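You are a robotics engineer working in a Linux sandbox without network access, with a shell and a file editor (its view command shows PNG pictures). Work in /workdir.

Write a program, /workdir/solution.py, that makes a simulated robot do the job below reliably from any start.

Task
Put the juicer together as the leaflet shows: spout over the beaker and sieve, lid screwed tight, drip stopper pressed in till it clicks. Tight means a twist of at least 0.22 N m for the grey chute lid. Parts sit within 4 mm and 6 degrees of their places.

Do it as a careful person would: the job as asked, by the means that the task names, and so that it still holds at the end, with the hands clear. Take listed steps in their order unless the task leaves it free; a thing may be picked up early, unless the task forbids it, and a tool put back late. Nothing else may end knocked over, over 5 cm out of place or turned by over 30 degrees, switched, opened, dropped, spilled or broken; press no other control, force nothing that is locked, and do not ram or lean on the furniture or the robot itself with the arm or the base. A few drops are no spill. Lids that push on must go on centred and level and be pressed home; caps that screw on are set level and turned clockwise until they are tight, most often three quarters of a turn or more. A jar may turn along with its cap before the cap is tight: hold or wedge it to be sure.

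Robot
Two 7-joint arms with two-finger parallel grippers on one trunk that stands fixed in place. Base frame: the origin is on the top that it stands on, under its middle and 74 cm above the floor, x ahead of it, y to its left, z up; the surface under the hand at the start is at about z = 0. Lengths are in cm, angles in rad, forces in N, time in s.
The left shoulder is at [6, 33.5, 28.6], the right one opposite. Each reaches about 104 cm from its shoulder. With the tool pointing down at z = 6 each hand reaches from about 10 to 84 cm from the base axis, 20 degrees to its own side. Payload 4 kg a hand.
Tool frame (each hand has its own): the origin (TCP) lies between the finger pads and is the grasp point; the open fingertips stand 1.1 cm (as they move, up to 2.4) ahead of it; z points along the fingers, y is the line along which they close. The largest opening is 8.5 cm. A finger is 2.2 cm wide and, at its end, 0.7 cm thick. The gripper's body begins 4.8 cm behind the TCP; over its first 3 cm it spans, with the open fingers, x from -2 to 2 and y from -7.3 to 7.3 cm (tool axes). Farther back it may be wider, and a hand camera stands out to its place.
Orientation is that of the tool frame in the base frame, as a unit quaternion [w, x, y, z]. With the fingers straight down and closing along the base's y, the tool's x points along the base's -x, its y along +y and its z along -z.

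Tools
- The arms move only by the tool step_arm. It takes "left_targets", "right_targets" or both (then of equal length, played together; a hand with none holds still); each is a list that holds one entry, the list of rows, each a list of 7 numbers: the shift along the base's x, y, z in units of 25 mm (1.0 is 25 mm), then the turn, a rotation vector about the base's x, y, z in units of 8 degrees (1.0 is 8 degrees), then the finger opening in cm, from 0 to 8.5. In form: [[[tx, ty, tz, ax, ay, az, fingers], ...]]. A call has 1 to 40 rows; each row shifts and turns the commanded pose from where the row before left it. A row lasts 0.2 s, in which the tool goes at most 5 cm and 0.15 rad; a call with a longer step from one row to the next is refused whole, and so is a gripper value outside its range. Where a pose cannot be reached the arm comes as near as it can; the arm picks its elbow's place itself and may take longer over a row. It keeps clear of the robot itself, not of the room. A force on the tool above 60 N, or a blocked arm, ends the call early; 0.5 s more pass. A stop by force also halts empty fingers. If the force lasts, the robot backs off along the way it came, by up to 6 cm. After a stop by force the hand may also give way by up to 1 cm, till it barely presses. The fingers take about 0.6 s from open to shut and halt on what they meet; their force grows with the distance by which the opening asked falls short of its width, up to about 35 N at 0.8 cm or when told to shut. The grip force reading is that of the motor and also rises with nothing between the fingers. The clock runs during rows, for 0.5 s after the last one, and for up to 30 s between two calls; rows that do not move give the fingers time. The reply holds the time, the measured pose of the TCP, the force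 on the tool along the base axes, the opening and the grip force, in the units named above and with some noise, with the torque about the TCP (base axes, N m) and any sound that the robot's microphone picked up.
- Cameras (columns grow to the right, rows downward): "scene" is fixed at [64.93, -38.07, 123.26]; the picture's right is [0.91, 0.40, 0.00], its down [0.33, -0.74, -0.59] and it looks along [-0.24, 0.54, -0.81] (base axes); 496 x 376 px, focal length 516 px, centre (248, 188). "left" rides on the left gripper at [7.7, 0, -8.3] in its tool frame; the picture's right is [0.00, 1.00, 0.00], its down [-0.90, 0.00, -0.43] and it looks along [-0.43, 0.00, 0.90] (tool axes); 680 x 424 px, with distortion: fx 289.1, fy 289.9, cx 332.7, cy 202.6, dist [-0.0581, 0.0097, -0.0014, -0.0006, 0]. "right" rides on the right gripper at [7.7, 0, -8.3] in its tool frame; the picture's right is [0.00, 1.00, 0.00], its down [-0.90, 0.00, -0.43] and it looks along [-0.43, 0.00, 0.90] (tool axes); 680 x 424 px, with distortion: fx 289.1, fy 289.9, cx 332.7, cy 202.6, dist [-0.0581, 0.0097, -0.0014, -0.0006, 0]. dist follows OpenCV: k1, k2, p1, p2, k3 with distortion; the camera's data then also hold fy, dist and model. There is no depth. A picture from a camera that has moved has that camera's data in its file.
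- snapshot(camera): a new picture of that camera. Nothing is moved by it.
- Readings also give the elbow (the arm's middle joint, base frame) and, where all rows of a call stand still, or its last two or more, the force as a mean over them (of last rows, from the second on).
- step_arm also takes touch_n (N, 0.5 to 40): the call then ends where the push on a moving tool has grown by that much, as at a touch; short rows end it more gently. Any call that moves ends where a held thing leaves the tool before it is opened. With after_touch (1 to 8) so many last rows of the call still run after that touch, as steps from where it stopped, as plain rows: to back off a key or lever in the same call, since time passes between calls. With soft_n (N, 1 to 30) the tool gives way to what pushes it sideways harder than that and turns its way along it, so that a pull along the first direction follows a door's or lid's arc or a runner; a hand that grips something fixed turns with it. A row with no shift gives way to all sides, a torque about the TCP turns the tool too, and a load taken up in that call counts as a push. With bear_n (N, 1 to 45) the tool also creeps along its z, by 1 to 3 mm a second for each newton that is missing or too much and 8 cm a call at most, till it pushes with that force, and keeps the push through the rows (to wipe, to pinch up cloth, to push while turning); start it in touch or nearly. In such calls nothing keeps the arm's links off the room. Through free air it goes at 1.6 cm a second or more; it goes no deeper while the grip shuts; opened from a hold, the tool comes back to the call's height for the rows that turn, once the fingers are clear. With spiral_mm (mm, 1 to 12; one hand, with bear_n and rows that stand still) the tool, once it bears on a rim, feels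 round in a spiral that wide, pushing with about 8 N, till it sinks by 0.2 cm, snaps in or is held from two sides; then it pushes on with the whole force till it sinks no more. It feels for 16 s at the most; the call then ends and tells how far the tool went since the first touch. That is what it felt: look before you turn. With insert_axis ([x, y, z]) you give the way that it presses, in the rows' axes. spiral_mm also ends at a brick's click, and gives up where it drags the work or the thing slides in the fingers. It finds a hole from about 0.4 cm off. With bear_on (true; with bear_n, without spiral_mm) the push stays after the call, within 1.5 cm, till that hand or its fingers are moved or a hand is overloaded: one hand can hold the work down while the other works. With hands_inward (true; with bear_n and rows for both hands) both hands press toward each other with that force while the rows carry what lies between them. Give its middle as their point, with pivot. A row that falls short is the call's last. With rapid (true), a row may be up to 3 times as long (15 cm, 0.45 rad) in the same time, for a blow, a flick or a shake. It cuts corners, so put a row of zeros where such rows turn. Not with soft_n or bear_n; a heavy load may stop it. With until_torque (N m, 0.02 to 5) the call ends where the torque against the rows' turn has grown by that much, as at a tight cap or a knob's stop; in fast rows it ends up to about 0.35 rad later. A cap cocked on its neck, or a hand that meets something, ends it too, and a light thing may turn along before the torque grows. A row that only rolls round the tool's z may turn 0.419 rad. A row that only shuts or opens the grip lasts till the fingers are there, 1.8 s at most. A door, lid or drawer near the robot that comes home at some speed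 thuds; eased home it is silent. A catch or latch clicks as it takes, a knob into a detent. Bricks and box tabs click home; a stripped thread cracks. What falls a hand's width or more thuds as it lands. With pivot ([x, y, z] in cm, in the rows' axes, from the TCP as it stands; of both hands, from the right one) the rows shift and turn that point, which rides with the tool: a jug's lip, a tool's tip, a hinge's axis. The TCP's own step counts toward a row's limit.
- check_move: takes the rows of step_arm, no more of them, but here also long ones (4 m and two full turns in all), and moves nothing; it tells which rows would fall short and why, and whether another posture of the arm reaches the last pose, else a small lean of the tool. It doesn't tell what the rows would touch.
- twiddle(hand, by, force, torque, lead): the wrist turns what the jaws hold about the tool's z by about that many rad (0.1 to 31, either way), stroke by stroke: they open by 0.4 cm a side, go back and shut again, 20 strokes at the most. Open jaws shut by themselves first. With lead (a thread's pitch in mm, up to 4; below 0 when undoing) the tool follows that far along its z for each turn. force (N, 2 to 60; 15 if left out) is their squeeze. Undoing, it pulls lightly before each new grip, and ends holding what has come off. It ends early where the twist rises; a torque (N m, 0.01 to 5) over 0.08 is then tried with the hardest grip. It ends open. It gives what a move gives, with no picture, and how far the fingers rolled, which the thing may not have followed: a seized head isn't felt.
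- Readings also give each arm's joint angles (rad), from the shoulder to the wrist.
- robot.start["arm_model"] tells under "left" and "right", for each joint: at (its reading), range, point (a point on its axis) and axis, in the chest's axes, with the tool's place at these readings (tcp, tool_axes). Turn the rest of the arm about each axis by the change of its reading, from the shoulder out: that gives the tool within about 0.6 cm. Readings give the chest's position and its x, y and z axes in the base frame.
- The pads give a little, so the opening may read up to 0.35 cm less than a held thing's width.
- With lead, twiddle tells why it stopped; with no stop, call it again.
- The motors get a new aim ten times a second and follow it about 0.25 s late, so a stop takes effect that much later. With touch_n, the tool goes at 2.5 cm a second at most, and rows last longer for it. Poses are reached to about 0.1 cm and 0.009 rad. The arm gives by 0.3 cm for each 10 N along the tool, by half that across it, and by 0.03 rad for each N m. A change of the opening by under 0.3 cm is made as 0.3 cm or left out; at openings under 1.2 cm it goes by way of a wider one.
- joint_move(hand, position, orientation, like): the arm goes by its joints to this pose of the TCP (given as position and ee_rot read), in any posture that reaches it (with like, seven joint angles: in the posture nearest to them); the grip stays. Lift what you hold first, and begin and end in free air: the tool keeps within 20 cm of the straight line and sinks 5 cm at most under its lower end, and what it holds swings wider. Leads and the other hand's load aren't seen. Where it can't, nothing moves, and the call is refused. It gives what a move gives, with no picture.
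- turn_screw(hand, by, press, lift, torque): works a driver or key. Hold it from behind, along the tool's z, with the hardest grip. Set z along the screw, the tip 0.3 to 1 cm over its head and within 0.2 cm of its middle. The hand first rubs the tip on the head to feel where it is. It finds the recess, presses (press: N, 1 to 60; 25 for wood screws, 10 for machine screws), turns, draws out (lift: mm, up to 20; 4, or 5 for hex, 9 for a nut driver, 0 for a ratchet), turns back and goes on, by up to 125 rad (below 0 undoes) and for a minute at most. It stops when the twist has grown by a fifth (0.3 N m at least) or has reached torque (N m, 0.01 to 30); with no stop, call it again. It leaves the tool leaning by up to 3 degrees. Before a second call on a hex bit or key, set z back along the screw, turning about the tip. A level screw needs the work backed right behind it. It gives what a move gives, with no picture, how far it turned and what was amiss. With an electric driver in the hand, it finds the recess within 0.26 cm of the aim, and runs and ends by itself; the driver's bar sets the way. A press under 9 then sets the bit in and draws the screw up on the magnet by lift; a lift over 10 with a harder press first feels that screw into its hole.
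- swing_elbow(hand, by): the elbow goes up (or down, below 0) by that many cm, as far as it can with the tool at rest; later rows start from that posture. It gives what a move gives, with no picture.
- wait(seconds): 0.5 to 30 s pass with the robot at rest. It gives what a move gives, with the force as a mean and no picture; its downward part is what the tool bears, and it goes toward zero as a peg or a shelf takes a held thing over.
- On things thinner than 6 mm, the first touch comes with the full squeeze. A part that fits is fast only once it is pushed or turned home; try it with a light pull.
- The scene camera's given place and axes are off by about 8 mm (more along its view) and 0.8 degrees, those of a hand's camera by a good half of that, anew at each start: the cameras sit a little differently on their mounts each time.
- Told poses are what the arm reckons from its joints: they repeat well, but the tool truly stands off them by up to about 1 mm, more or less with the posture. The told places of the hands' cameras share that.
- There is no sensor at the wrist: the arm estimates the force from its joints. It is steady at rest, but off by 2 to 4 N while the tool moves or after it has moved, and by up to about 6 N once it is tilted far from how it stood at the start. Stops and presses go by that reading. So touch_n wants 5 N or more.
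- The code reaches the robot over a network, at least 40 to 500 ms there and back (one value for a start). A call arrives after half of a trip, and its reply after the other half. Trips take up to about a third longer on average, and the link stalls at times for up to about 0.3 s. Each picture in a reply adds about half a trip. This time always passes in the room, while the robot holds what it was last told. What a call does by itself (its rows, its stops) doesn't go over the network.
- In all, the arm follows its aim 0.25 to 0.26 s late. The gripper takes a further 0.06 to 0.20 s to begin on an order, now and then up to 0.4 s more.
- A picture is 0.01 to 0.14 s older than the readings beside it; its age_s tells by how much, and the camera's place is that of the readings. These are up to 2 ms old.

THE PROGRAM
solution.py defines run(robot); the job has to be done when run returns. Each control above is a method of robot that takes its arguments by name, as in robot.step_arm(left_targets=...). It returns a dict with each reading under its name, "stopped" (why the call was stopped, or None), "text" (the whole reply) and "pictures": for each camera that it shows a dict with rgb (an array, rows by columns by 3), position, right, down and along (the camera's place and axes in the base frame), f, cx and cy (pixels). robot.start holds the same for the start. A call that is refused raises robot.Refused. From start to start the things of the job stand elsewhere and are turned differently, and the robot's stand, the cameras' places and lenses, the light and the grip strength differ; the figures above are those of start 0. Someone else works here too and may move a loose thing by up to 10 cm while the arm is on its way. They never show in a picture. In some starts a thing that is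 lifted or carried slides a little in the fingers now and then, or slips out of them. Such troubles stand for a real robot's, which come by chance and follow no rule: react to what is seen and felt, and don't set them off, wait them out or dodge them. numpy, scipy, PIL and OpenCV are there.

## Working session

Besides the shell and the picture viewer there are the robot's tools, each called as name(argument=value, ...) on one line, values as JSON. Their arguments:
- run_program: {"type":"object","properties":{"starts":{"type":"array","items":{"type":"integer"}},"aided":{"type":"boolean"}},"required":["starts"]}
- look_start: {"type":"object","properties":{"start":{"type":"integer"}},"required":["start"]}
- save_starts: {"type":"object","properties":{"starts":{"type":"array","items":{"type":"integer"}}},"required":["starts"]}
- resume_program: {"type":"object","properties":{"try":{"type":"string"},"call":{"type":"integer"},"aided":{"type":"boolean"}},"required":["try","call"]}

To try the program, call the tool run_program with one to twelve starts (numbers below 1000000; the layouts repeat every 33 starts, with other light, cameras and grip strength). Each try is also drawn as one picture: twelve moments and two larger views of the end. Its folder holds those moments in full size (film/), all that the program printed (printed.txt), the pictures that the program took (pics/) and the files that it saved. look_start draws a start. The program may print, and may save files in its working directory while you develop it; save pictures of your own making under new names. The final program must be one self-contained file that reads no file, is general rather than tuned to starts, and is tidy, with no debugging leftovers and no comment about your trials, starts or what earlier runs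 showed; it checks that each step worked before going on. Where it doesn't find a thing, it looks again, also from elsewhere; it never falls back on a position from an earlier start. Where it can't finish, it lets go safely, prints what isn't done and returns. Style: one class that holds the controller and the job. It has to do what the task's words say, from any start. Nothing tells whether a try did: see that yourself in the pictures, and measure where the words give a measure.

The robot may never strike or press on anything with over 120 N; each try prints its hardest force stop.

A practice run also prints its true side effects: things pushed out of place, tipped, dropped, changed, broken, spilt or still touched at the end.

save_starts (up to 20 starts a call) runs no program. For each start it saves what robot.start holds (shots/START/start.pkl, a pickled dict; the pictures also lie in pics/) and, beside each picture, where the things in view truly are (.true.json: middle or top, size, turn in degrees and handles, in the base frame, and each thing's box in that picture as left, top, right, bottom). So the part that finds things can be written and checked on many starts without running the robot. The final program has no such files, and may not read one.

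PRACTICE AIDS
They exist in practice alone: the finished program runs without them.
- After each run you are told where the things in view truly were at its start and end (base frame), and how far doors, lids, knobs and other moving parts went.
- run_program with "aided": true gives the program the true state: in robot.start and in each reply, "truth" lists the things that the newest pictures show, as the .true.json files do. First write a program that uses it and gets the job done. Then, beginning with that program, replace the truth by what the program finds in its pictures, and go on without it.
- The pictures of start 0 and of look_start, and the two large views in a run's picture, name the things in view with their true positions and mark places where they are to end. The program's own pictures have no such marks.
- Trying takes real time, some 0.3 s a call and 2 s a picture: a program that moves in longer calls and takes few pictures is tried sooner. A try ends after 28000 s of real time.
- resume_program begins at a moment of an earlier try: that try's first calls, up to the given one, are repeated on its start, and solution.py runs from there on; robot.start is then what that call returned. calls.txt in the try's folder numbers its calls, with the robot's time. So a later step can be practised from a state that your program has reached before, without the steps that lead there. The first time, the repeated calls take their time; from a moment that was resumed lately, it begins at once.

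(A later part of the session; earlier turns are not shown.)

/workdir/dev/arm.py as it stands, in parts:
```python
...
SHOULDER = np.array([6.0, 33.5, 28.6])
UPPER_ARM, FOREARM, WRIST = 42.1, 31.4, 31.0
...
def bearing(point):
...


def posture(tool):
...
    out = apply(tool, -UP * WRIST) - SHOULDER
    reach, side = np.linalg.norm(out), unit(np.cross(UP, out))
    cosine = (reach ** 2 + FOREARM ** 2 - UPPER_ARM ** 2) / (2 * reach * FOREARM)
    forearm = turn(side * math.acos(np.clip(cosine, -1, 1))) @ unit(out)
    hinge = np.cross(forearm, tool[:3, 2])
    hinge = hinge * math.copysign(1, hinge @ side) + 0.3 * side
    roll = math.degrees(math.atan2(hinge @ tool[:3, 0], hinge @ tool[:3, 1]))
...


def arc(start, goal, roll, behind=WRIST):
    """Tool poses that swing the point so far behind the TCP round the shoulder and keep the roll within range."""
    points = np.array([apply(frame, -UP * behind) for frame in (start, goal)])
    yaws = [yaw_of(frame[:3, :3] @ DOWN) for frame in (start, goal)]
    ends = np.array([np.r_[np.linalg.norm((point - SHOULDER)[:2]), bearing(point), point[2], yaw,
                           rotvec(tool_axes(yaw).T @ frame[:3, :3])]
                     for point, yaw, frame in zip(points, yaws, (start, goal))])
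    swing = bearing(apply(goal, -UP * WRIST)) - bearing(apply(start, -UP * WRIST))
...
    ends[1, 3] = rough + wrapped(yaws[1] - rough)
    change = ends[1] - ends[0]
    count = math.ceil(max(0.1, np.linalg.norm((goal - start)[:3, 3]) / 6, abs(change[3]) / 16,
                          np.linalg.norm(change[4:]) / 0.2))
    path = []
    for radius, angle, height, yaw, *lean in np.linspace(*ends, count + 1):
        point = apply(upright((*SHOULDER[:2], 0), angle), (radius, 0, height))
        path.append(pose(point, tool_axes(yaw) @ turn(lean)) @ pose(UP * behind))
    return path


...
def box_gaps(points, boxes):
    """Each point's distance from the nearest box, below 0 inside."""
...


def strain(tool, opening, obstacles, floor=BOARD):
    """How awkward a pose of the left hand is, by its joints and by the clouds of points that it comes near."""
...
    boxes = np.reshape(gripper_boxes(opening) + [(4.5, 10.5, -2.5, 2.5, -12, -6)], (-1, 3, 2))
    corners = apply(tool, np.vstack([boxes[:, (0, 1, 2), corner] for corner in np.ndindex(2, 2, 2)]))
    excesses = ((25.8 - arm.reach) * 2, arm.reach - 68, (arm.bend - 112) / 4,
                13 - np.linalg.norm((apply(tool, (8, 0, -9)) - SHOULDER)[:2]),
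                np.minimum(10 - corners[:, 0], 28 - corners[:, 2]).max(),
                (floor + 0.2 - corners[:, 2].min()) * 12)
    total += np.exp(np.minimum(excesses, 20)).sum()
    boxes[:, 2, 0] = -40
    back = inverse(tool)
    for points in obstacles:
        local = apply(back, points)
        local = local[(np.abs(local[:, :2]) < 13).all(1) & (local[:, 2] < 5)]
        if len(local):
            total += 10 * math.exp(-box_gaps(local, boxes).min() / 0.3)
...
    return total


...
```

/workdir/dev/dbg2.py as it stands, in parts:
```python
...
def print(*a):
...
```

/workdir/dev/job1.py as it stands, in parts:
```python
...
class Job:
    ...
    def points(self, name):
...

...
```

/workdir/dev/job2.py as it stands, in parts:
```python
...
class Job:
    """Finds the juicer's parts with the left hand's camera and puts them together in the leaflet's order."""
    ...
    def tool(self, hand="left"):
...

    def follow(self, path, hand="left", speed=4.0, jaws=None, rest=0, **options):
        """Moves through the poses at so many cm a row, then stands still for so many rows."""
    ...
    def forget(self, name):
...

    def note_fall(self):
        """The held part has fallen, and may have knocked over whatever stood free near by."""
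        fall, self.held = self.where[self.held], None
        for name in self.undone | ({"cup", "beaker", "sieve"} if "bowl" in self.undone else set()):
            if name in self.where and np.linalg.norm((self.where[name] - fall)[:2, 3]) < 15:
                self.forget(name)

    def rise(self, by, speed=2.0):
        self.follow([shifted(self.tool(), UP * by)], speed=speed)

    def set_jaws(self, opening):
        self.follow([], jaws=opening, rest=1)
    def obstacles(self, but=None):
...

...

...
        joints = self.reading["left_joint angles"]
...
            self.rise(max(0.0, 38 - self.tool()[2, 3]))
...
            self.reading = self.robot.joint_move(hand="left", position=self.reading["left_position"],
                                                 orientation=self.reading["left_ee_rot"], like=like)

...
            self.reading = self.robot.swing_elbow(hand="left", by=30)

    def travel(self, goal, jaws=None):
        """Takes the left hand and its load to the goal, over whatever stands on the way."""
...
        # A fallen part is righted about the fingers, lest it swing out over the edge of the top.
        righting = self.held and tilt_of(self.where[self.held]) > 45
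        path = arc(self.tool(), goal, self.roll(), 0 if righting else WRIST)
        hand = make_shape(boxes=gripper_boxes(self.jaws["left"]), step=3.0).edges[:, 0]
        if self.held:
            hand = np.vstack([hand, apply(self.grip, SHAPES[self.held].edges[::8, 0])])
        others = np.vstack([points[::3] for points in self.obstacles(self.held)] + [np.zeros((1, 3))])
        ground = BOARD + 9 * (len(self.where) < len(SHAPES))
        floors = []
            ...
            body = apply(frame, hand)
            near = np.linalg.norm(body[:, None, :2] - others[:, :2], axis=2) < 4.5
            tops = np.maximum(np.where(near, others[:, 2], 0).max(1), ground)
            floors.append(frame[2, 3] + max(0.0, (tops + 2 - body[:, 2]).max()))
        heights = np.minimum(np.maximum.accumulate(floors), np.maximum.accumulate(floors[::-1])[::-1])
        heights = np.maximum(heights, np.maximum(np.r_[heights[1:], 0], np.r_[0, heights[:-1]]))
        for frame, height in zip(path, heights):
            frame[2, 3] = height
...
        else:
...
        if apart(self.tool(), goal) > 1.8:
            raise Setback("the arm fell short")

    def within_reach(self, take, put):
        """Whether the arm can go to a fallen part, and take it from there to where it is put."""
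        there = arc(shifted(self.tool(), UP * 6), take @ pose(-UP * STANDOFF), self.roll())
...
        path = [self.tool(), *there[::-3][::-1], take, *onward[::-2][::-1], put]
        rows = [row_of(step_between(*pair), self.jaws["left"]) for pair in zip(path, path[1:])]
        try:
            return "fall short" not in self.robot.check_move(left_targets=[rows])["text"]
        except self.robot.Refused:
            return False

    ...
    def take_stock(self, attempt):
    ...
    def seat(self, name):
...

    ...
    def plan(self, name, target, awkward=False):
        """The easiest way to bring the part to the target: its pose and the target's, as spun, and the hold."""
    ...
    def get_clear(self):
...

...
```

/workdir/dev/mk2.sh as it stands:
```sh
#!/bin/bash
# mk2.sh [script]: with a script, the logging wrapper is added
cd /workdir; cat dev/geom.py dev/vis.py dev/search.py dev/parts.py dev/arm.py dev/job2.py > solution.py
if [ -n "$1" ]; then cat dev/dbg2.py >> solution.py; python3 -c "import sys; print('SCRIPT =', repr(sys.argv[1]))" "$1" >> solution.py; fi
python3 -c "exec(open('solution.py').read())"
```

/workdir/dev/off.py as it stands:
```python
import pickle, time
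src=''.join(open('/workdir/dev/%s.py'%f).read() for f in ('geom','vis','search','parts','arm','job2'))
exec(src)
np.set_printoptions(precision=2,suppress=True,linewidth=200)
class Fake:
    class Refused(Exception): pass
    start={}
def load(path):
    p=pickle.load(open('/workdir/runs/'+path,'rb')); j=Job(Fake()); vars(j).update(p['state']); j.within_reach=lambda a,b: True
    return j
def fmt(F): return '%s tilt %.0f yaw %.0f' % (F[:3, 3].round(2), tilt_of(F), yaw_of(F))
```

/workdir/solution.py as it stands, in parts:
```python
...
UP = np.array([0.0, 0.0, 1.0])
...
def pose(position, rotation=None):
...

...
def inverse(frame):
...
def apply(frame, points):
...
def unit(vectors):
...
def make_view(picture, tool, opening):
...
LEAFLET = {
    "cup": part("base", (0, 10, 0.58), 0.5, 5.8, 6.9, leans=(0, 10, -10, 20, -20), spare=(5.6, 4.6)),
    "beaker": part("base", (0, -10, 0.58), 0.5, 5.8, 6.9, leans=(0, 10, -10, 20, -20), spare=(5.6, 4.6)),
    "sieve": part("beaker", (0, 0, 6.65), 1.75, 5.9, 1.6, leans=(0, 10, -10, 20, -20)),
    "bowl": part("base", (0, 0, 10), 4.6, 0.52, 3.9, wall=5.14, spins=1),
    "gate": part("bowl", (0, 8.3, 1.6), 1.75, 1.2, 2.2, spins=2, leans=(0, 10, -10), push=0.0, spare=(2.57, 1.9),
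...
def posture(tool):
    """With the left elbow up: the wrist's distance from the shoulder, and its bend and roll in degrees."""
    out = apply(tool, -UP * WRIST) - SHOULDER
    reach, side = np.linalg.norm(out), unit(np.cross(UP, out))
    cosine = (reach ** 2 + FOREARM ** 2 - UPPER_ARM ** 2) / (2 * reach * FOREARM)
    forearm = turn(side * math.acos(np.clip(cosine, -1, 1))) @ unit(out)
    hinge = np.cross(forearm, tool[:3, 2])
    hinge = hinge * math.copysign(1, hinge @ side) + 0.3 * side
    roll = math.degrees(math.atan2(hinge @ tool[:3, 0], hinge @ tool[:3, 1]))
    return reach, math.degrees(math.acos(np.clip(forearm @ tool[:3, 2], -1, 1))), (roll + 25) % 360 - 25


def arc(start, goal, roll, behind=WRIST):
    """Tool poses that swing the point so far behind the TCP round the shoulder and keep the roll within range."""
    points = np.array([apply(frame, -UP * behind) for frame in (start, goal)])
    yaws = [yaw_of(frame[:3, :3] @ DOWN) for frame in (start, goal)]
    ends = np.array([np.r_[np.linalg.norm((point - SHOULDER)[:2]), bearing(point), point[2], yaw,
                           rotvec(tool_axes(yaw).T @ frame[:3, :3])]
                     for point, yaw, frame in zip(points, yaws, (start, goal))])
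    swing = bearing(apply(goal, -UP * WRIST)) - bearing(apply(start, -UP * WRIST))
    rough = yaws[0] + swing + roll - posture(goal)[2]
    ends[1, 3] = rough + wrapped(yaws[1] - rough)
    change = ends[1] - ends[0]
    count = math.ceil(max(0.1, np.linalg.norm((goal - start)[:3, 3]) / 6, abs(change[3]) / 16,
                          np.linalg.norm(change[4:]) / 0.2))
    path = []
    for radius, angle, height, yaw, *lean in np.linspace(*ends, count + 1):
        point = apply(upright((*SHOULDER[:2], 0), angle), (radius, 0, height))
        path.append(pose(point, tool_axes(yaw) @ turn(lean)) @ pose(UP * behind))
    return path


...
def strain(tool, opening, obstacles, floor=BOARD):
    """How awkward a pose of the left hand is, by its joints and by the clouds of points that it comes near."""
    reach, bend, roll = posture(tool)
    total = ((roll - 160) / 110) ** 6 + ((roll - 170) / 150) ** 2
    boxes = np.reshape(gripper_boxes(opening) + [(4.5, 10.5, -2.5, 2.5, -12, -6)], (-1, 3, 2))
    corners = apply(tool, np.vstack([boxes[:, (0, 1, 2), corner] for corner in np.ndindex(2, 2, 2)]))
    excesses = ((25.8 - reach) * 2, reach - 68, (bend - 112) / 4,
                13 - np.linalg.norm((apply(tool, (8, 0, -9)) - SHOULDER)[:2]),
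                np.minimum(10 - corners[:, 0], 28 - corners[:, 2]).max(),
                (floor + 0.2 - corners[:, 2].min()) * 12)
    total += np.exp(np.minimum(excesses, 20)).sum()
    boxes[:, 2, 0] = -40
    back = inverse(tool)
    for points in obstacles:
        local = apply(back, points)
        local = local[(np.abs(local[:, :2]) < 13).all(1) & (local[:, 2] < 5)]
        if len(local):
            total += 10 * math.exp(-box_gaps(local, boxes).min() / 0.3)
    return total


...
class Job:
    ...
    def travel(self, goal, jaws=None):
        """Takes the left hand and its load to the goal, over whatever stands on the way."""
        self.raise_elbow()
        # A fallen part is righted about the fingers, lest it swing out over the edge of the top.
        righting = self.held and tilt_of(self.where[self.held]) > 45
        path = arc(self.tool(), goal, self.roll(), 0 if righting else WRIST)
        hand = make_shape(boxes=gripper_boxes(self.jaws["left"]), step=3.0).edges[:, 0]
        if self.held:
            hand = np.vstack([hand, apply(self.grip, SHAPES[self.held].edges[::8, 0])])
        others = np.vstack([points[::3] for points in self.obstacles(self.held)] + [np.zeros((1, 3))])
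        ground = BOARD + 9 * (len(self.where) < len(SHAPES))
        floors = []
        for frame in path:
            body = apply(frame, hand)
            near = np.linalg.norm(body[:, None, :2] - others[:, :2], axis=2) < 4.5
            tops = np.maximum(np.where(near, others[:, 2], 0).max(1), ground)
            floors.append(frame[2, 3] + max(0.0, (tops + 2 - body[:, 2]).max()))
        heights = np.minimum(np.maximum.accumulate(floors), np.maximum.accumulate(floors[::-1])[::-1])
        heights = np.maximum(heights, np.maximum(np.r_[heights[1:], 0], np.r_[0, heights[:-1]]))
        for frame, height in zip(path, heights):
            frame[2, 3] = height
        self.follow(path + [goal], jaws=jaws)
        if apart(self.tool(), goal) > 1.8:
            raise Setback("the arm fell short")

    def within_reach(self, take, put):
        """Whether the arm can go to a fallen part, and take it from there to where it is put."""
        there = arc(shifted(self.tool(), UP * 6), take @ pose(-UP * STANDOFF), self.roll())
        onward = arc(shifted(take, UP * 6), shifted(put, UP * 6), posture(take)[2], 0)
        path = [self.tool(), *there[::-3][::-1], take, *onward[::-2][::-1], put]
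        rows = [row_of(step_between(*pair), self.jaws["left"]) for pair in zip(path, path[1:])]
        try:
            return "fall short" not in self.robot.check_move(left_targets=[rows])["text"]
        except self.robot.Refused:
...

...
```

```bash
cd /workdir/dev && cmp ../solution.py final_049.py && python3 - <<'EOF'
s=open('job2.py').read()
def rep(a,b):
    global s
    assert s.count(a)==1,(a,s.count(a)); s=s.replace(a,b)
a=s.index('    def raise_elbow'); b=s.index('        # A fallen part is righted')
s=s[:a]+'''    def unwind(self):
        """Unwinds the shoulder, which winds up as the hand goes round."""
        joints = self.reading["left_joint angles"]
        if abs(joints[2]) > 1.3 or abs(joints[0]) > 2.4:
            like = [-math.radians(bearing(apply(self.tool(), -UP * WRIST))), 0, 0, joints[3], 0, joints[5],
                    math.radians(posture(self.tool()).roll - 155)]
            self.rise(max(0.0, 38 - self.tool()[2, 3]))
            self.reading = self.robot.joint_move(hand="left", position=self.reading["left_position"],
                                                 orientation=self.reading["left_ee_rot"], like=like)

    def raise_elbow(self, drift):
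        """Brings the elbow back on top if it has drifted aside by so much."""
        side = unit(np.cross(UP, apply(self.tool(), -UP * WRIST) - SHOULDER))
        if abs((self.reading["left_elbow"] - SHOULDER) @ side) > drift:
            self.reading = self.robot.swing_elbow(hand="left", by=30)

    def travel(self, goal, jaws=None):
        """Takes the left hand and its load to the goal, over whatever stands on the way."""
        if not self.held:
            self.unwind()
        self.raise_elbow(17)
'''+s[b:]
rep('''            like = [-math.radians(bearing(apply(self.tool(), -UP * WRIST))), 0, 0, joints[3], 0, joints[5],
                    math.radians(posture(self.tool()).roll - 155)]
            self.rise(max(0.0, 38 - self.tool()[2, 3]))
''','''            self.rise(max(0.0, 38 - self.tool()[2, 3]))
            like = [-math.radians(bearing(apply(self.tool(), -UP * WRIST))), 0, 0, joints[3], 0, joints[5],
                    math.radians(posture(self.tool()).roll - 155)]
''')
rep('''        self.follow(path + [goal], jaws=jaws)
''','''        path.append(goal)
        if max(frame[2, 2] for frame in path) > -0.7:
            # With the hand laid over, the upper arm lies low, and would sweep the juicer if it drifted aside.
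            for first in range(0, len(path), 3):
                self.follow(path[first:first + 3], jaws=jaws)
                self.raise_elbow(4)
        else:
            self.follow(path, jaws=jaws)
''')
rep('posture(take)[2]','posture(take).roll')
rep('''                self.forget(name)
        self.get_clear()
''','''                self.forget(name)
                if name == "pusher":
                    # The hopper lies loose on the chute, and may have been cocked meanwhile.
                    self.forget("hopper")
        self.get_clear()
''')
open('job2.py','w').write(s)
s=open('arm.py').read()
rep('''    """With the left elbow up: the wrist's distance from the shoulder, and its bend and roll in degrees."""''',
    '''    """With the left elbow up: the wrist's reach, its bend and roll in degrees, and the upper arm's direction."""''')
rep('''    return reach, math.degrees(math.acos(np.clip(forearm @ tool[:3, 2], -1, 1))), (roll + 25) % 360 - 25
''','''    return Record(reach=reach, bend=math.degrees(math.acos(np.clip(forearm @ tool[:3, 2], -1, 1))),
                  roll=(roll + 25) % 360 - 25, upper_arm=unit(out - FOREARM * forearm))
''')
rep('posture(goal)[2]','posture(goal).roll')
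rep('''    reach, bend, roll = posture(tool)
    total = ((roll - 160) / 110) ** 6 + ((roll - 170) / 150) ** 2
''','''    arm = posture(tool)
    total = ((arm.roll - 160) / 110) ** 6 + ((arm.roll - 170) / 150) ** 2
''')
rep('((25.8 - reach) * 2, reach - 68, (bend - 112) / 4,','((25.8 - arm.reach) * 2, arm.reach - 68, (arm.bend - 112) / 4,')
rep('''            total += 10 * math.exp(-box_gaps(local, boxes).min() / 0.3)
''','''            total += 10 * math.exp(-box_gaps(local, boxes).min() / 0.3)
        high = points[points[:, 2] > 20] - SHOULDER
        if len(high):
            along = np.maximum(high @ arm.upper_arm, 0)[:, None] * arm.upper_arm
            total += 10 * math.exp((7 - np.linalg.norm(high - along, axis=1).min()) / 0.5)
''')
open('arm.py','w').write(s)
EOF
grep -n "posture(" *.py | grep -v "^job[01]\|^o1\|^final"; cat > state219.py <<'EOF'
import sys,json,glob
exec(open('off.py').read())
a_=math.radians(25.5)
L=pose((7.644,-.061,-8.3),np.array([[0,1,0],[-math.cos(a_),0,-math.sin(a_)],[-math.sin(a_),0,math.cos(a_)]]).T)
F=[f for f in sorted(glob.glob('../runs/050_start219/pics/*_left.png')) if '000_' not in f][:8]
V=[]
for f in F:
    d=json.load(open(f[:-4]+'.json')); d['rgb']=cv2.imread(f)[:,:,::-1]; v=make_view(d,None,8.5); v.tool=v.told@inverse(L); V.append(v)
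j=Job(Fake()); j.follow=lambda *a,**k:None; j.look_from=lambda t:V.pop(0); j.take_stock(0)
print(j.mount,{n:F[:3,3] for n,F in j.where.items()})
for n in LEAFLET:
    if n!='pusher': j.where[n]=j.seat(n)
del j.where['pusher'],j.follow,j.look_from; j.last_seen['pusher']=np.array([24.,62,10]); j.undone={'pusher'}
pickle.dump(dict(state={a:b for a,b in vars(j).items() if a not in('robot','reading')}),open('../runs/state219.pkl','wb'))
# upper arm's clearance in the normal plans
j=load('046_start147/v193.pkl'); j.where['seal']=j.seat('seal')
for n in ('wiper','basket','auger','lid','hopper','pusher'):
    a,b,h=j.plan(n,j.seat(n)); o=j.obstacles(n); print(n,strain(a@h.tool,h.gap,o),strain(b@h.tool,h.width+.8,o),fmt(b@h.tool)); j.where[n]=b
EOF
python3 state219.py; grep -h "plan" ../runs/042_start135/log.txt | tail -6
```

```text
arm.py:36:def posture(tool):
arm.py:57:    rough = yaws[0] + swing + roll - posture(goal).roll
arm.py:91:    arm = posture(tool)
job2.py:88:                    math.radians(posture(self.tool()).roll - 155)]
job2.py:135:        onward = arc(shifted(take, UP * 6), shifted(put, UP * 6), posture(take).roll, 0)
[ 0.39 -0.53 -0.01 -0.   -0.    0.  ] {'base': array([23.61, 35.01,  0.86]), 'basket': array([32.59,  0.33,  0.79]), 'seal': array([41.14, 33.48,  0.83]), 'bowl': array([20.05,  6.42,  0.86]), 'auger': array([32.61, 10.4 ,  0.82]), 'hopper': array([34.01, 58.39,  0.93]), 'beaker': array([41.14, 17.41,  0.8 ]), 'wiper': array([33.15, 70.56,  0.95]), 'pusher': array([21.64, 69.64,  0.9 ]), 'sieve': array([41.14, 26.48,  0.81]), 'stopper': array([41.12, 39.47,  1.05]), 'lid': array([20.83, 57.91,  0.83]), 'gate': array([41.17, 45.32,  0.82]), 'cup': array([41.83, 51.82,  0.97])}
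wiper 0.00013569120812018936 5.669366037908164 [23.53 30.39 19.59] tilt 180 yaw -177
basket 0.00010572216478909059 7.296792729468461 [23.53 31.01 20.69] tilt 180 yaw -177
auger 5.104160795880907e-05 0.4704413889886212 [23.52 34.97 19.97] tilt 180 yaw 168
lid 0.03497080776895526 0.0014485085908217622 [23.52 34.97 24.23] tilt 180 yaw 168
hopper 6.423630426721602e-06 0.009646158612854063 [23.53 30.87 28.67] tilt 180 yaw -177
pusher 0.021200113324089054 0.8403847093183128 [23.52 34.97 29.1 ] tilt 180 yaw 153
wiper plan w 0.6 pen 0.00 take 0.00 [37.02 68.19  8.48] tilt 0 yaw -120 put 5.67 [23.54 30.4  19.61] tilt 0 yaw -180
basket plan w 0.59 pen 0.00 take 0.00 [29.67 -2.28  9.59] tilt 0 yaw 135 put 7.30 [23.53 31.03 20.71] tilt 0 yaw -180
auger plan w 1.6 pen 0.00 take 0.00 [32.5  10.52  7.63] tilt 0 yaw 150 put 0.50 [23.52 34.98 19.99] tilt 0 yaw -165
lid plan w 4.6 pen 0.00 take 0.03 [20.75 57.81  9.18] tilt 0 yaw -120 put 0.00 [23.52 34.98 24.25] tilt 0 yaw -165
hopper plan w 0.4 pen 0.00 take 0.00 [36.84 55.42  6.85] tilt 0 yaw -135 put 0.01 [23.59 30.9  28.74] tilt 0 yaw -180
pusher plan w 2.8 pen 0.00 take 0.02 [21.52 69.53 10.24] tilt 0 yaw -105 put 0.84 [23.58 35.01 29.18] tilt 0 yaw -150
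```

```bash
cd /workdir/dev && printf 'pass\npass\npass\n' > /tmp/cases.txt && ./mk2.sh "restore(job,'state219.pkl'); job.jaws={'left':job.reading['left_opening'],'right':0}; job.forget('hopper'); job.run()"
```

```text
(no output)
```

resume_program(try="050_start219", call=266, aided=true)

```text
start 219: the program ran to its end; ended at 795 s after 112 calls; force stops 0; side effects: none; picture: runs/053_start219/film.png
truly, at the start (base frame, cm): orange beaker middle [41.0, 17.5, 5.1], turned 90.0 degrees; black pulp cup middle [41.7, 51.7, 5.1], turned 90.0 degrees; white sieve middle [41.0, 26.5, 2.4], turned 90.0 degrees; grey juicing bowl middle [20.0, 6.6, 3.9], turned 90.0 degrees; red seal middle [41.0, 33.5, 1.6], turned 90.0 degrees; green wiper ring middle [33.0, 70.5, 3.9], turned 90.0 degrees; strainer basket middle [32.5, 0.5, 4.4], turned 90.0 degrees; brown auger middle [32.5, 10.5, 3.8], turned 90.0 degrees; cream hopper middle [33.9, 58.3, 3.0], turned 90.0 degrees; black pusher middle [21.5, 69.5, 5.3], turned 90.0 degrees; yellow pulp gate middle [41.0, 45.3, 2.7], turned 90.0 degrees; grey chute lid middle [20.7, 57.8, 4.9], turned 90.0 degrees; orange drip stopper middle [41.0, 39.5, 2.4], turned 90.0 degrees; juicer base middle [23.5, 35.0, 8.2], turned 90.0 degrees; juicer board middle [29.5, 35.0, 1.1], turned 90.0 degrees
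truly, at the end (base frame, cm): orange beaker middle [23.6, 25.1, 5.7], turned 45.0 degrees; black pulp cup middle [23.5, 44.8, 5.7], turned 105.0 degrees; white sieve middle [23.6, 25.1, 9.6], turned -15.0 degrees; grey juicing bowl middle [23.5, 35.1, 13.9], turned 91.0 degrees; cream hopper middle [23.7, 35.0, 25.0], turned 45.0 degrees; black pusher middle [23.6, 35.0, 24.3], turned 179.0 degrees; yellow pulp gate middle [23.3, 43.2, 14.3], turned 92.0 degrees; grey chute lid middle [23.6, 35.0, 20.1], turned 47.0 degrees; orange drip stopper middle [23.8, 26.4, 14.6], turned -9.0 degrees; juicer base middle [23.5, 35.0, 8.2], turned 90.0 degrees; juicer board middle [29.5, 35.0, 1.1], turned 90.0 degrees
pusher: the hand cannot get at it
pusher: the hand cannot get at it
The juicer is put together.
```

```bash
cd /workdir && grep -v "\] snap \|   fit" runs/053*/log.txt | sed 's/stopped in row.*//' | cut -c1-210
```

```text
  [1] 564s l  [21.42, 39.72, 41.53] yaw -64.8 tilt 0.2 F [0.3, -1.0, 0.5] g 8.53 0.1 j -0.2 -0.4 0.1 1.8 0.0 1.7 -1.7 el 2  
  [3] 568s l  [28.36, 37.16, 41.67] yaw -155.2 tilt 0.6 F [-1.5, -0.9, -0.2] g 8.53 0.2 j 0.2 -0.2 0.3 1.7 0.1 1.7 -0.4 el 3  
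  [5] 572s l  [25.8, 30.35, 41.56] yaw 114.9 tilt 0.3 F [0.2, 0.1, -0.1] g 8.53 0.0 j 0.6 -0.3 0.3 1.7 0.1 1.7 0.8 el 5  
   guesses hopper 5s 0.32 [28.2 26.7  4.1] t64 | 0.29 [21.7 25.4  4. ] t63 | 0.29 [25.6 24.7  3.9] t58 | 0.25 [21.7 26.3  4.2] t63 TRUE@6 [23.6, 35.0, 25.0] yaw 45.0 tilt 0 z [22.9, 27.1]
   guesses hopper 1s 0.76 [23.7 35.  24.9] t0 | 0.46 [24.2 34.9 25.3] t21 | 0.35 [23.9 35.5 26.5] t26 | 0.32 [23.5 34.5 26.2] t28 TRUE@6 [23.6, 35.0, 25.0] yaw 45.0 tilt 0 z [22.9, 27.1]
  [7] 583s l  [29.03, 60.85, 19.74] yaw 167.8 tilt 0.2 F [-0.2, -1.4, 0.9] g 8.53 0.1 j -0.2 0.3 1.0 2.0 -0.3 1.0 1.5 el -9  
  [9] 587s l  [25.14, 67.15, 19.72] yaw -102.3 tilt 0.3 F [0.3, -0.6, -0.6] g 8.53 0.1 j -0.2 0.6 1.3 1.9 -0.6 1.2 0.4 el -18  
  [11] 591s l  [25.17, 67.15, 38.03] yaw -102.3 tilt 0.0 F [-0.4, -0.6, -0.9] g 8.53 0.1 j -0.1 0.4 1.5 1.4 -0.4 1.7 0.2 el -14  
  [12] 595s ljoint_move {'position': [25.17, 67.15, 38.03], 'orientation': [0.0, 0.779, 0.627, 0.0], 'like': [-1.0529633463418684, 0, 0, 1.878, 0, 1.185, 0.13387907421119588]} [25.15, 67.16, 38.03] yaw -102.3 t
  [13] 598s l  [22.85, 62.25, 20.34] yaw -12.2 tilt 12.3 F [-0.1, 0.2, 0.2] g 8.53 0.1 j -0.5 0.3 0.4 1.9 0.1 1.0 -2.0 el -3  
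   guesses pusher 4s 0.32 [ 8.6 66.   5.4] t0 | 0.28 [ 8.6 67.7  2.7] t81 | 0.27 [ 9.  64.7  2.4] t84 | 0.24 [ 9.5 67.5  2.7] t83 TRUE@14 [21.5, 79.0, 2.3] yaw -142.0 tilt 97 z [-1.4, 6.0]
  [15] 608s l  [29.14, 64.97, 33.39] yaw 179.8 tilt 16.1 F [-0.5, 0.3, 0.1] g 8.53 0.0 j -1.0 0.1 0.1 1.7 -0.3 1.2 1.2 el -0  
  [17] 612s l  [29.13, 34.99, 33.25] yaw 180.0 tilt 15.9 F [0.1, -0.1, -0.1] g 8.53 0.0 j -0.8 -0.4 -0.3 2.1 -0.3 1.2 0.5 el -11  
  [19] 616s l  [29.12, 4.9, 33.3] yaw 179.9 tilt 15.9 F [0.9, -0.6, -1.9] g 8.53 0.1 j -0.9 -0.5 -1.3 1.8 -0.4 1.3 -0.4 el -21  
   guesses pusher 10s 0.47 [21.7 79.1  2.5] t86 | 0.43 [21.9 79.1  2.2] t82 | 0.37 [24.5 45.4  3.4] t84 | 0.36 [25.9 42.1  4.8] t0 TRUE@20 [21.5, 79.0, 2.3] yaw -142.0 tilt 97 z [-1.4, 6.0]
hopper plan w 0.4 pen 0.00 take 0.01 [23.76 30.92 28.62] tilt 0 yaw 180 put 0.01 [23.6  30.91 28.57] tilt 0 yaw 180
hopper plan w 0.4 pen 0.00 take 0.01 [23.76 30.92 28.62] tilt 0 yaw 180 put 0.01 [23.6  30.91 28.57] tilt 0 yaw 180
   RESULT hopper True [ 0.11 -0.01  0.04] tilt 0 yaw -180 TRUE@20 [23.6, 35.0, 25.0] yaw 45.0 tilt 0 z [22.9, 27.1]
>>> hopper: in place
  [21] check_move left hand would fall short: row 5, 6, 7, 8, 9, 10 (row 5: joint 1 at its end (1 is at the shoulder); short by 17.9 cm and 0.332 rad; another posture of the arm reaches the last pose)
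  [22] check_move left hand would fall short: row 5, 6, 7, 8, 9, 10 (row 5: joint 1 at its end (1 is at the shoulder); short by 17.4 cm and 0.332 rad; another posture of the arm reaches the last pose)
  [23] check_move left hand would fall short: row 5, 6, 7, 8, 9, 10 (row 5: joint 1 at its end (1 is at the shoulder); short by 17.2 cm and 0.332 rad; another posture of the arm reaches the last pose)
  [24] check_move left hand would fall short: row 5, 6, 7, 8, 9, 10 (row 5: joint 1 at its end (1 is at the shoulder); short by 17.0 cm and 0.332 rad; another posture of the arm reaches the last pose)
  [25] check_move left hand would fall short: row 5, 6, 7, 8, 9, 10, 11, 12, 13, 14 (row 5: joint 1 at its end (1 is at the shoulder); short by 21.9 cm and 0.157 rad; another posture of the arm reaches the last
  [26] check_move left hand would fall short: row 5, 6, 7, 8, 9, 10 (row 5: joint 1 at its end (1 is at the shoulder); short by 21.4 cm and 0.157 rad; another posture of the arm reaches the last pose)
  [27] check_move left hand would fall short: row 5, 6, 7, 8, 9, 10 (row 5: joint 1 at its end (1 is at the shoulder); short by 16.9 cm and 0.332 rad; another posture of the arm reaches the last pose)
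  [28] check_move left hand would fall short: row 5, 6, 7, 8, 9, 10 (row 5: joint 1, 6 at its end (1 is at the shoulder); short by 21.0 cm and 0.157 rad; another posture of the arm reaches the last pose)
  [29] check_move left hand would fall short: row 5, 6, 7, 8, 9, 10 (row 5: joint 1 at its end (1 is at the shoulder); short by 20.9 cm and 0.157 rad; another posture of the arm reaches the last pose)
  [30] check_move left hand would fall short: row 5, 6, 7, 8, 9, 10 (row 5: joint 1 at its end (1 is at the shoulder); short by 20.9 cm and 0.157 rad; another posture of the arm reaches the last pose)
  [31] check_move left hand would fall short: row 4, 5, 6, 7, 8 (row 4: joint 1 at its end (1 is at the shoulder); short by 14.4 cm and 0.297 rad; another posture of the arm reaches the last pose)
  [32] check_move left hand would fall short: row 4, 5, 6, 7, 8 (row 4: joint 1 at its end (1 is at the shoulder); short by 14.6 cm and 0.297 rad; another posture of the arm reaches the last pose)
>>> pusher: the hand cannot get at it
  [33] check_move left hand would fall short: row 4, 5, 6, 7, 8, 9, 10 (row 4: joint 1 at its end (1 is at the shoulder); short by 3.3 cm and 0.07 rad; another posture of the arm reaches the last pose)
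  [34] check_move left hand would fall short: row 4, 5, 6, 7, 8, 9, 10 (row 4: joint 1 at its end (1 is at the shoulder); short by 9.0 cm and 0.175 rad; another posture of the arm reaches the last pose)
  [35] check_move left hand would fall short: row 4, 5, 6, 7, 8, 9, 10 (row 4: joint 1 at its end (1 is at the shoulder); short by 4.2 cm and 0.087 rad; another posture of the arm reaches the last pose)
  [36] check_move left hand would fall short: row 4, 5, 6, 7, 8, 9, 10 (row 4: joint 1 at its end (1 is at the shoulder); short by 9.8 cm and 0.209 rad; another posture of the arm reaches the last pose)
  [37] check_move left hand would fall short: row 5, 6, 7, 8, 9, 10 (row 5: joint 1 at its end (1 is at the shoulder); short by 20.3 cm and 0.419 rad; another posture of the arm reaches the last pose)
  [38] check_move left hand would fall short: row 5, 6, 7, 8, 9, 10 (row 5: joint 1 at its end (1 is at the shoulder); short by 18.8 cm and 0.384 rad; another posture of the arm reaches the last pose)
  [39] check_move left hand would fall short: row 4, 5, 6, 7, 8, 9, 10 (row 4: joint 1 at its end (1 is at the shoulder); short by 3.3 cm and 0.07 rad; another posture of the arm reaches the last pose)
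  [40] check_move left hand would fall short: row 4, 5, 6, 7, 8, 9, 10 (row 4: joint 1 at its end (1 is at the shoulder); short by 9.1 cm and 0.175 rad; another posture of the arm reaches the last pose)
  [41] check_move left hand would fall short: row 4, 5, 6, 7, 8, 9, 10 (row 4: joint 1 at its end (1 is at the shoulder); short by 4.0 cm and 0.087 rad; another posture of the arm reaches the last pose)
  [42] check_move left hand would fall short: row 4, 5, 6, 7, 8, 9, 10 (row 4: joint 1 at its end (1 is at the shoulder); short by 9.9 cm and 0.209 rad; another posture of the arm reaches the last pose)
  [43] check_move left hand would fall short: row 5, 6, 7, 8, 9, 10 (row 5: joint 1 at its end (1 is at the shoulder); short by 19.9 cm and 0.401 rad; another posture of the arm reaches the last pose)
  [44] check_move left hand would fall short: row 5, 6, 7, 8, 9, 10 (row 5: joint 1 at its end (1 is at the shoulder); short by 18.2 cm and 0.384 rad; another posture of the arm reaches the last pose)
>>> pusher: the hand cannot get at it
  [45] 635s l  [29.15, 4.94, 33.33] yaw 180.0 tilt 15.9 F [1.2, -0.6, -1.8] g 8.53 0.0 j -0.9 -0.5 -1.3 1.8 -0.4 1.3 -0.4 el -21  
  [46] 637s l  [29.2, 5.06, 36.03] yaw 180.0 tilt 15.9 F [0.7, 0.2, -0.9] g 8.53 0.1 j -0.9 -0.5 -1.3 1.7 -0.4 1.4 -0.4 el -20  
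  [47] 639s lswing_elbow {'by': 30} [29.18, 5.01, 36.01] yaw 180.0 tilt 15.9 F [0.4, -0.6, -0.6] g 8.53 0.0 j -0.9 -0.1 -1.7 1.7 0.1 1.3 -0.9 el -7  
  [48] 643s l  [21.4, 39.74, 41.6] yaw -64.8 tilt 0.3 F [-0.8, -1.0, -0.1] g 8.53 0.0 j -2.0 0.6 -2.5 1.8 0.4 1.8 -2.4 el 23  
  [50] 645s l  [21.42, 39.73, 41.61] yaw -64.8 tilt 0.3 F [-0.8, -1.1, -0.2] g 8.53 0.2 j -2.0 0.6 -2.5 1.8 0.4 1.8 -2.4 el 23  
  [51] 652s ljoint_move {'position': [21.42, 39.73, 41.61], 'orientation': [0.001, 0.536, 0.844, -0.002], 'like': [-0.3913105949287208, 0, 0, 1.761, 0, 1.848, -1.1827669579518776]} [21.42, 39.73, 41.59] yaw -64
  [52] 655s l  [28.31, 37.18, 41.56] yaw -155.2 tilt 0.6 F [-1.4, 0.2, -0.5] g 8.53 0.1 j -0.2 -0.2 -0.0 1.7 0.0 1.7 -0.2 el -0  
  [54] 660s l  [25.81, 30.28, 41.62] yaw 114.7 tilt 0.5 F [0.3, 0.4, 1.0] g 8.53 0.1 j 0.1 -0.3 0.0 1.7 -0.0 1.7 1.0 el 0  
   guesses hopper 5s 0.32 [28.1 26.6  3.8] t63 | 0.30 [21.8 26.4  4.4] t62 | 0.30 [26.8 25.3  3.8] t63 | 0.29 [21.5 25.4  4.1] t62 TRUE@55 [23.6, 35.0, 25.0] yaw 45.0 tilt 0 z [22.9, 27.1]
   guesses hopper 1s 0.79 [23.7 35.  25. ] t1 | 0.46 [24.2 34.8 25.3] t21 | 0.37 [23.4 34.5 26.3] t25 | 0.37 [23.6 35.4 26. ] t15 TRUE@55 [23.6, 35.0, 25.0] yaw 45.0 tilt 0 z [22.9, 27.1]
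  [56] 672s l  [26.94, 79.24, 19.65] yaw -179.1 tilt 0.4 F [-1.0, -1.4, -0.7] g 8.53 0.0 j -0.8 0.6 0.6 1.5 -0.3 1.2 1.4 el -8  
  [58] 677s l  [21.65, 84.3, 19.74] yaw -89.0 tilt 0.2 F [-0.2, -0.6, 0.4] g 8.53 0.0 j -0.8 0.8 1.0 1.4 -0.6 1.3 0.2 el -14  
  [60] 682s l  [20.42, 79.07, 20.31] yaw 1.2 tilt 11.8 F [0.7, -0.9, 0.5] g 8.53 0.1 j -0.5 0.9 1.4 1.5 -0.7 1.4 -1.3 el -21  
   guesses pusher 4s 0.54 [21.5 79.1  2.2] t95 | 0.36 [21.8 79.6  2.4] t81 | 0.30 [ 8.2 77.   3.7] t86 | 0.27 [ 8.7 76.8  3. ] t81 TRUE@61 [21.5, 79.0, 2.3] yaw -142.0 tilt 97 z [-1.4, 6.0]
  [62] 688s l  [20.39, 79.03, 38.04] yaw 1.3 tilt 11.8 F [-0.3, -0.7, 0.0] g 8.53 0.0 j -0.6 0.8 1.5 1.1 -0.6 1.9 -1.4 el -16  
  [63] 692s ljoint_move {'position': [20.39, 79.03, 38.04], 'orientation': [-0.103, -0.011, 0.995, -0.001], 'like': [-1.1444736467064884, 0, 0, 1.489, 0, 1.45, -1.5686557775322667]} [20.37, 79.02, 38.05] yaw 1.
  [64] 699s l  [29.14, 65.02, 33.27] yaw 180.0 tilt 16.2 F [0.0, -0.3, 0.7] g 8.53 0.1 j -1.5 0.1 -0.4 1.7 -0.2 1.2 1.2 el 2  
  [66] 703s l  [29.12, 34.97, 33.27] yaw -179.9 tilt 15.9 F [0.5, 0.5, 0.1] g 8.53 0.0 j -1.2 -0.5 -0.5 2.1 -0.5 1.3 0.8 el -20  
  [68] 706s lswing_elbow {'by': 30} [29.17, 34.99, 33.28] yaw -179.9 tilt 16.0 F [0.1, 0.7, -0.7] g 8.53 0.1 j -0.4 -0.4 -0.1 2.1 -0.1 1.2 0.3 el -4  
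  [69] 709s l  [29.09, 4.97, 33.24] yaw -179.8 tilt 16.0 F [0.0, -1.3, -1.1] g 8.53 0.0 j -0.0 0.1 -1.2 1.8 0.4 1.2 -1.3 el 5  
   guesses pusher 12s 0.45 [22.  79.   2.4] t80 | 0.45 [21.8 78.9  2.7] t87 | 0.39 [24.4 45.3  3. ] t85 | 0.35 [24.9 44.5  5.4] t0 TRUE@70 [21.5, 79.0, 2.3] yaw -142.0 tilt 97 z [-1.4, 6.0]
hopper plan w 0.4 pen 0.00 take 0.01 [23.76 30.9  28.69] tilt 1 yaw 180 put 0.01 [23.6  30.91 28.57] tilt 0 yaw 180
hopper plan w 0.4 pen 0.00 take 0.01 [23.76 30.9  28.69] tilt 1 yaw 180 put 0.01 [23.6  30.91 28.57] tilt 0 yaw 180
   RESULT hopper True [ 0.1  -0.02  0.11] tilt 1 yaw -180 TRUE@70 [23.6, 35.0, 25.0] yaw 45.0 tilt 0 z [22.9, 27.1]
>>> hopper: in place
  [71] check_move every row is in reach
pusher plan w 2.8 pen 0.77 take 594.05 [19.39 82.66  3.03] tilt 25 yaw -59 put 15.31 [23.97 33.83 28.15] tilt 70 yaw -75
  [72] check_move every row is in reach
pusher plan w 2.8 pen 0.77 take 214.18 [19.9  81.8   3.12] tilt 25 yaw -59 put 5.61 [22.86 69.64  8.34] tilt 70 yaw 0
  [73] 732s l  [17.47, 85.81, 13.13] yaw -59.3 tilt 25.2 F [0.2, 0.5, 1.6] g 4.44 0.0 j -1.7 1.0 -0.5 0.9 0.1 1.6 -0.8 el 7  
  [75] 734s l  [19.23, 83.07, 6.45] yaw -59.3 tilt 26.0 F [0.4, 1.2, 0.2] g 4.44 0.1 j -1.7 1.1 -0.5 1.1 0.1 1.4 -0.8 el 9  
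  [77] 737s l {'touch_n': 8} [20.0, 81.8, 3.08] yaw -59.2 tilt 26.4 F [0.4, 0.6, 0.3] g 4.44 0.0 j -1.7 1.1 -0.5 1.2 0.1 1.3 -0.8 el 9  
  [78] 739s l  [20.01, 81.83, 3.11] yaw -59.2 tilt 26.5 F [0.4, 0.8, 0.4] g 2.75 31.7 j -1.7 1.1 -0.5 1.2 0.1 1.3 -0.8 el 9  
   grip pusher [-0.11 -0.02 -0.04] [ 0.  -0.6  0.4]  above -16.91 true [0. 0. 0.] tilt 97 err [ 0.1  -0.03 -0.03]
  [80] 741s l  [19.99, 81.83, 6.07] yaw -59.2 tilt 26.4 F [0.0, 1.7, -1.8] g 2.75 31.7 j -1.7 1.1 -0.5 1.2 0.1 1.3 -0.8 el 9  
  [81] 743s l  [20.91, 79.1, 8.81] yaw -45.9 tilt 4.7 F [0.1, 0.9, -0.8] g 2.75 31.1 j -1.5 0.7 -0.4 1.6 0.2 0.9 -1.2 el 7  
  [82] 744s lswing_elbow {'by': 30} [20.94, 79.1, 8.8] yaw -46.1 tilt 4.9 F [0.3, -0.1, -0.9] g 2.75 31.4 j -1.5 0.7 -0.2 1.6 0.1 0.9 -1.1 el 5  
  [83] 746s l  [22.0, 75.1, 10.9] yaw -26.0 tilt 27.7 F [0.3, -1.5, -0.9] g 2.75 31.1 j -0.7 0.7 0.2 1.8 0.4 0.8 -2.1 el -4  
  [84] 748s l  [22.8, 70.85, 11.45] yaw -6.6 tilt 59.7 F [0.6, -2.2, 0.5] g 2.75 32.2 j -0.4 1.0 0.4 1.5 0.4 1.4 -2.4 el -8  
  [85] 750s lswing_elbow {'by': 30} [22.8, 70.89, 11.44] yaw -6.6 tilt 59.5 F [1.2, -2.1, 0.0] g 2.75 32.4 j -0.5 1.0 0.3 1.5 0.5 1.5 -2.5 el -5  
  [86] 751s l  [22.89, 69.62, 11.51] yaw -0.1 tilt 70.7 F [1.4, -0.3, -0.4] g 2.75 31.8 j -0.5 1.2 0.3 1.3 0.5 1.7 -2.5 el -6  
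  [87] 752s lswing_elbow {'by': 30} [22.88, 69.62, 11.54] yaw -0.3 tilt 70.6 F [1.2, -0.2, -0.4] g 2.75 32.2 j -0.6 1.2 0.2 1.3 0.5 1.7 -2.6 el -4  
   grip pusher [ 0.08  0.02 -0.05] [ 0.  -0.3  0.3]  above -15.67 true [ 0.07 -0.05 -0.05] tilt 1 err [-0.04  0.15 -0.06]
  [89] 757s l {'touch_n': 6} [22.84, 69.61, 8.33] yaw 0.6 tilt 70.6 F [0.9, -1.2, 0.5] g 2.75 31.9 j -0.6 1.2 0.2 1.3 0.5 1.7 -2.6 el -4  
  [90] 758s l  [22.84, 69.61, 8.32] yaw 0.4 tilt 70.6 F [1.3, -1.3, 0.3] g 3.6 0.1 j -0.6 1.2 0.2 1.3 0.5 1.7 -2.6 el -4  
  [91] 759s l  [22.95, 69.56, 15.34] yaw 0.4 tilt 70.5 F [2.1, -2.6, 0.3] g 3.6 0.1 j -0.6 1.1 0.2 1.3 0.5 1.8 -2.6 el -4  
pusher plan w 2.8 pen 0.00 take 0.02 [21.64 69.64 10.19] tilt 0 yaw -105 put 0.84 [23.66 35.   29.  ] tilt 0 yaw -150
  [92] 762s l  [22.07, 83.82, 15.31] yaw -29.6 tilt 50.8 F [0.8, -2.6, -0.7] g 4.41 0.0 j -0.7 0.8 0.2 1.5 0.8 1.2 -2.3 el -2  
  [93] 765s l  [26.99, 82.07, 17.91] yaw -74.8 tilt 20.2 F [-0.6, -1.5, -1.8] g 4.41 0.1 j -1.2 0.5 -0.3 1.7 0.6 0.8 -1.3 el 5  
  [94] 766s lswing_elbow {'by': 30} [26.97, 82.08, 17.91] yaw -74.7 tilt 20.1 F [-0.5, -1.3, -1.9] g 4.41 0.1 j -1.2 0.5 -0.3 1.7 0.6 0.8 -1.3 el 5  
  [95] 768s l  [21.65, 69.57, 21.15] yaw -105.0 tilt 0.3 F [-0.5, -0.3, -0.6] g 4.41 0.0 j -1.7 0.4 -0.7 1.8 0.3 1.1 -0.4 el 8  
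  [96] 770s lswing_elbow {'by': 30} [21.68, 69.6, 21.15] yaw -104.9 tilt 0.3 F [-1.2, -0.4, -0.2] g 4.41 0.1 j -1.6 0.4 -0.5 1.8 0.2 1.0 -0.3 el 6  
  [98] 772s l  [21.6, 69.66, 12.98] yaw -104.9 tilt 0.4 F [-0.1, -0.6, -0.5] g 4.41 0.1 j -1.5 0.5 -0.4 1.9 0.3 0.8 -0.4 el 7  
  [100] 774s l {'touch_n': 8} [21.66, 69.69, 10.14] yaw -105.4 tilt 0.2 F [0.1, -0.4, -0.5] g 4.41 0.0 j -1.5 0.5 -0.4 2.0 0.3 0.7 -0.4 el 7  
  [101] 776s l  [21.67, 69.66, 10.23] yaw -105.4 tilt 0.1 F [0.1, -0.5, -0.4] g 2.75 31.9 j -1.5 0.5 -0.4 2.0 0.3 0.7 -0.4 el 7  
   grip pusher [-0.04  0.04  0.01] [ 0.5  0.4 -0. ]  above -18.91 true [0. 0. 0.] tilt 0 err [ 0.08  0.02 -0.1 ]
  [103] 778s l  [21.67, 69.68, 13.17] yaw -105.4 tilt 0.2 F [0.2, 0.6, -1.8] g 2.75 31.6 j -1.5 0.5 -0.4 1.9 0.3 0.8 -0.4 el 6  
  [104] 782s l  [23.61, 35.09, 34.65] yaw -150.2 tilt 0.7 F [-0.4, -0.5, 0.4] g 2.75 31.5 j -1.2 -0.4 -0.6 2.0 -0.2 1.6 0.2 el -16  
   grip pusher [0.05 0.   0.02] [ 0.2  0.1 -0. ]  above 5.48 true [0.06 0.06 0.02] tilt 1 err [ 0.03  0.   -0.11]
  [106] 788s l {'touch_n': 7} [23.71, 35.12, 29.26] yaw -150.7 tilt 0.8 F [-1.1, -1.3, 0.3] g 2.75 31.7 j -1.2 -0.4 -0.6 2.1 -0.3 1.4 0.2 el -16  
   grip pusher [0.02 0.04 0.01] [-0.1 -0.1 -0. ]  above 0.11 true [0.06 0.09 0.03] tilt 1 err [ 0.01 -0.02 -0.08]
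  [108] 790s l  [23.72, 35.12, 29.26] yaw -150.7 tilt 0.8 F [-0.6, -1.1, -0.7] g 3.65 0.1 j -1.2 -0.4 -0.6 2.1 -0.3 1.4 0.2 el -16  
  [109] 792s l  [23.72, 35.1, 36.32] yaw -150.7 tilt 0.6 F [-0.7, -0.9, -2.0] g 3.65 0.1 j -1.2 -0.4 -0.6 1.9 -0.2 1.6 0.2 el -16  
   RESULT pusher True [ 0.03  0.   -0.03] tilt 1 yaw 30 TRUE@110 [23.6, 35.0, 24.3] yaw 179.0 tilt 0 z [19.9, 28.7]
>>> pusher: in place
  [111] 794s l  [23.76, 35.07, 36.24] yaw -150.7 tilt 0.8 F [-0.8, -1.0, -2.3] g 4.44 0.0 j -1.2 -0.4 -0.6 1.9 -0.2 1.6 0.2 el -16  
  [112] 795s l  [23.76, 35.07, 36.24] yaw -150.7 tilt 0.8 F [-1.0, -1.1, -2.0] g 4.44 0.1 j -1.2 -0.4 -0.6 1.9 -0.2 1.6 0.2 el -16  
>>> The juicer is put together.
END 
  cup TRUE@112 [23.5, 44.8, 5.7] yaw 105.0 tilt 0 z [1.5, 9.9] 
  beaker TRUE@112 [23.6, 25.1, 5.7] yaw 45.0 tilt 0 z [1.5, 9.9] 
  sieve TRUE@112 [23.6, 25.1, 9.6] yaw -15.0 tilt 0 z [8.1, 11.0] 
  bowl TRUE@112 [23.5, 35.1, 13.9] yaw 91.0 tilt 0 z [10.9, 16.9] 
  gate TRUE@112 [23.3, 43.2, 14.3] yaw 92.0 tilt 0 z [12.5, 16.1] 
  stopper TRUE@112 [23.8, 26.4, 14.6] yaw -9.0 tilt 0 z [13.4, 15.8] 
  seal TRUE@112 [23.5, 35.0, 12.8] yaw 63.0 tilt 0 z [12.1, 13.4] 
  wiper TRUE@112 [23.6, 35.0, 15.1] yaw 31.0 tilt 0 z [12.1, 18.1] 
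  basket TRUE@112 [23.6, 35.0, 15.6] yaw 136.0 tilt 0 z [12.1, 19.1] 
  auger TRUE@112 [23.6, 35.0, 16.3] yaw 152.0 tilt 0 z [13.4, 19.2] 
  lid TRUE@112 [23.6, 35.0, 20.1] yaw 47.0 tilt 0 z [16.1, 24.1] 
  hopper TRUE@112 [23.7, 35.0, 25.0] yaw 45.0 tilt 0 z [22.9, 27.1] 
  pusher TRUE@112 [23.6, 35.0, 24.3] yaw 179.0 tilt 0 z [19.9, 28.7]
```

```bash
cd /workdir/dev && python3 - <<'EOF'
s=open('job2.py').read()
def rep(a,b):
    global s
    assert s.count(a)==1,(a,s.count(a)); s=s.replace(a,b)
a=s.index('    def unwind'); b=s.index('        # A fallen part is righted')
s=s[:a]+'''    def raise_elbow(self, drift):
        """Brings the elbow back on top if it has drifted aside by so much."""
        side = unit(np.cross(UP, apply(self.tool(), -UP * WRIST) - SHOULDER))
        if abs((self.reading["left_elbow"] - SHOULDER) @ side) > drift:
            self.reading = self.robot.swing_elbow(hand="left", by=30)

    def ease_arm(self):
        """Raises the elbow and unwinds the shoulder, for both drift as the hand goes round."""
        self.raise_elbow(17)
        joints = self.reading["left_joint angles"]
        if (abs(joints[2]) > 1.3 or abs(joints[0]) > 2.4) and not self.held:
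            self.rise(max(0.0, 38 - self.tool()[2, 3]))
            like = [-math.radians(bearing(apply(self.tool(), -UP * WRIST))), 0, 0, joints[3], 0, joints[5],
                    math.radians(posture(self.tool()).roll - 155)]
            self.reading = self.robot.joint_move(hand="left", position=self.reading["left_position"],
                                                 orientation=self.reading["left_ee_rot"], like=like)

    def travel(self, goal, jaws=None):
        """Takes the left hand and its load to the goal, over whatever stands on the way."""
        self.ease_arm()
'''+s[b:]
rep('''and take it from there to where it is put."""
''','''and take it from there to where it is put."""
        self.ease_arm()
''')
open('job2.py','w').write(s)
EOF
./mk2.sh "restore(job,'state219.pkl'); job.jaws={'left':job.reading['left_opening'],'right':0}; job.last_seen['pusher']=np.array([21.5,69.5,5]); job.forget('hopper'); job.run()"
```

```text
(no output)
```

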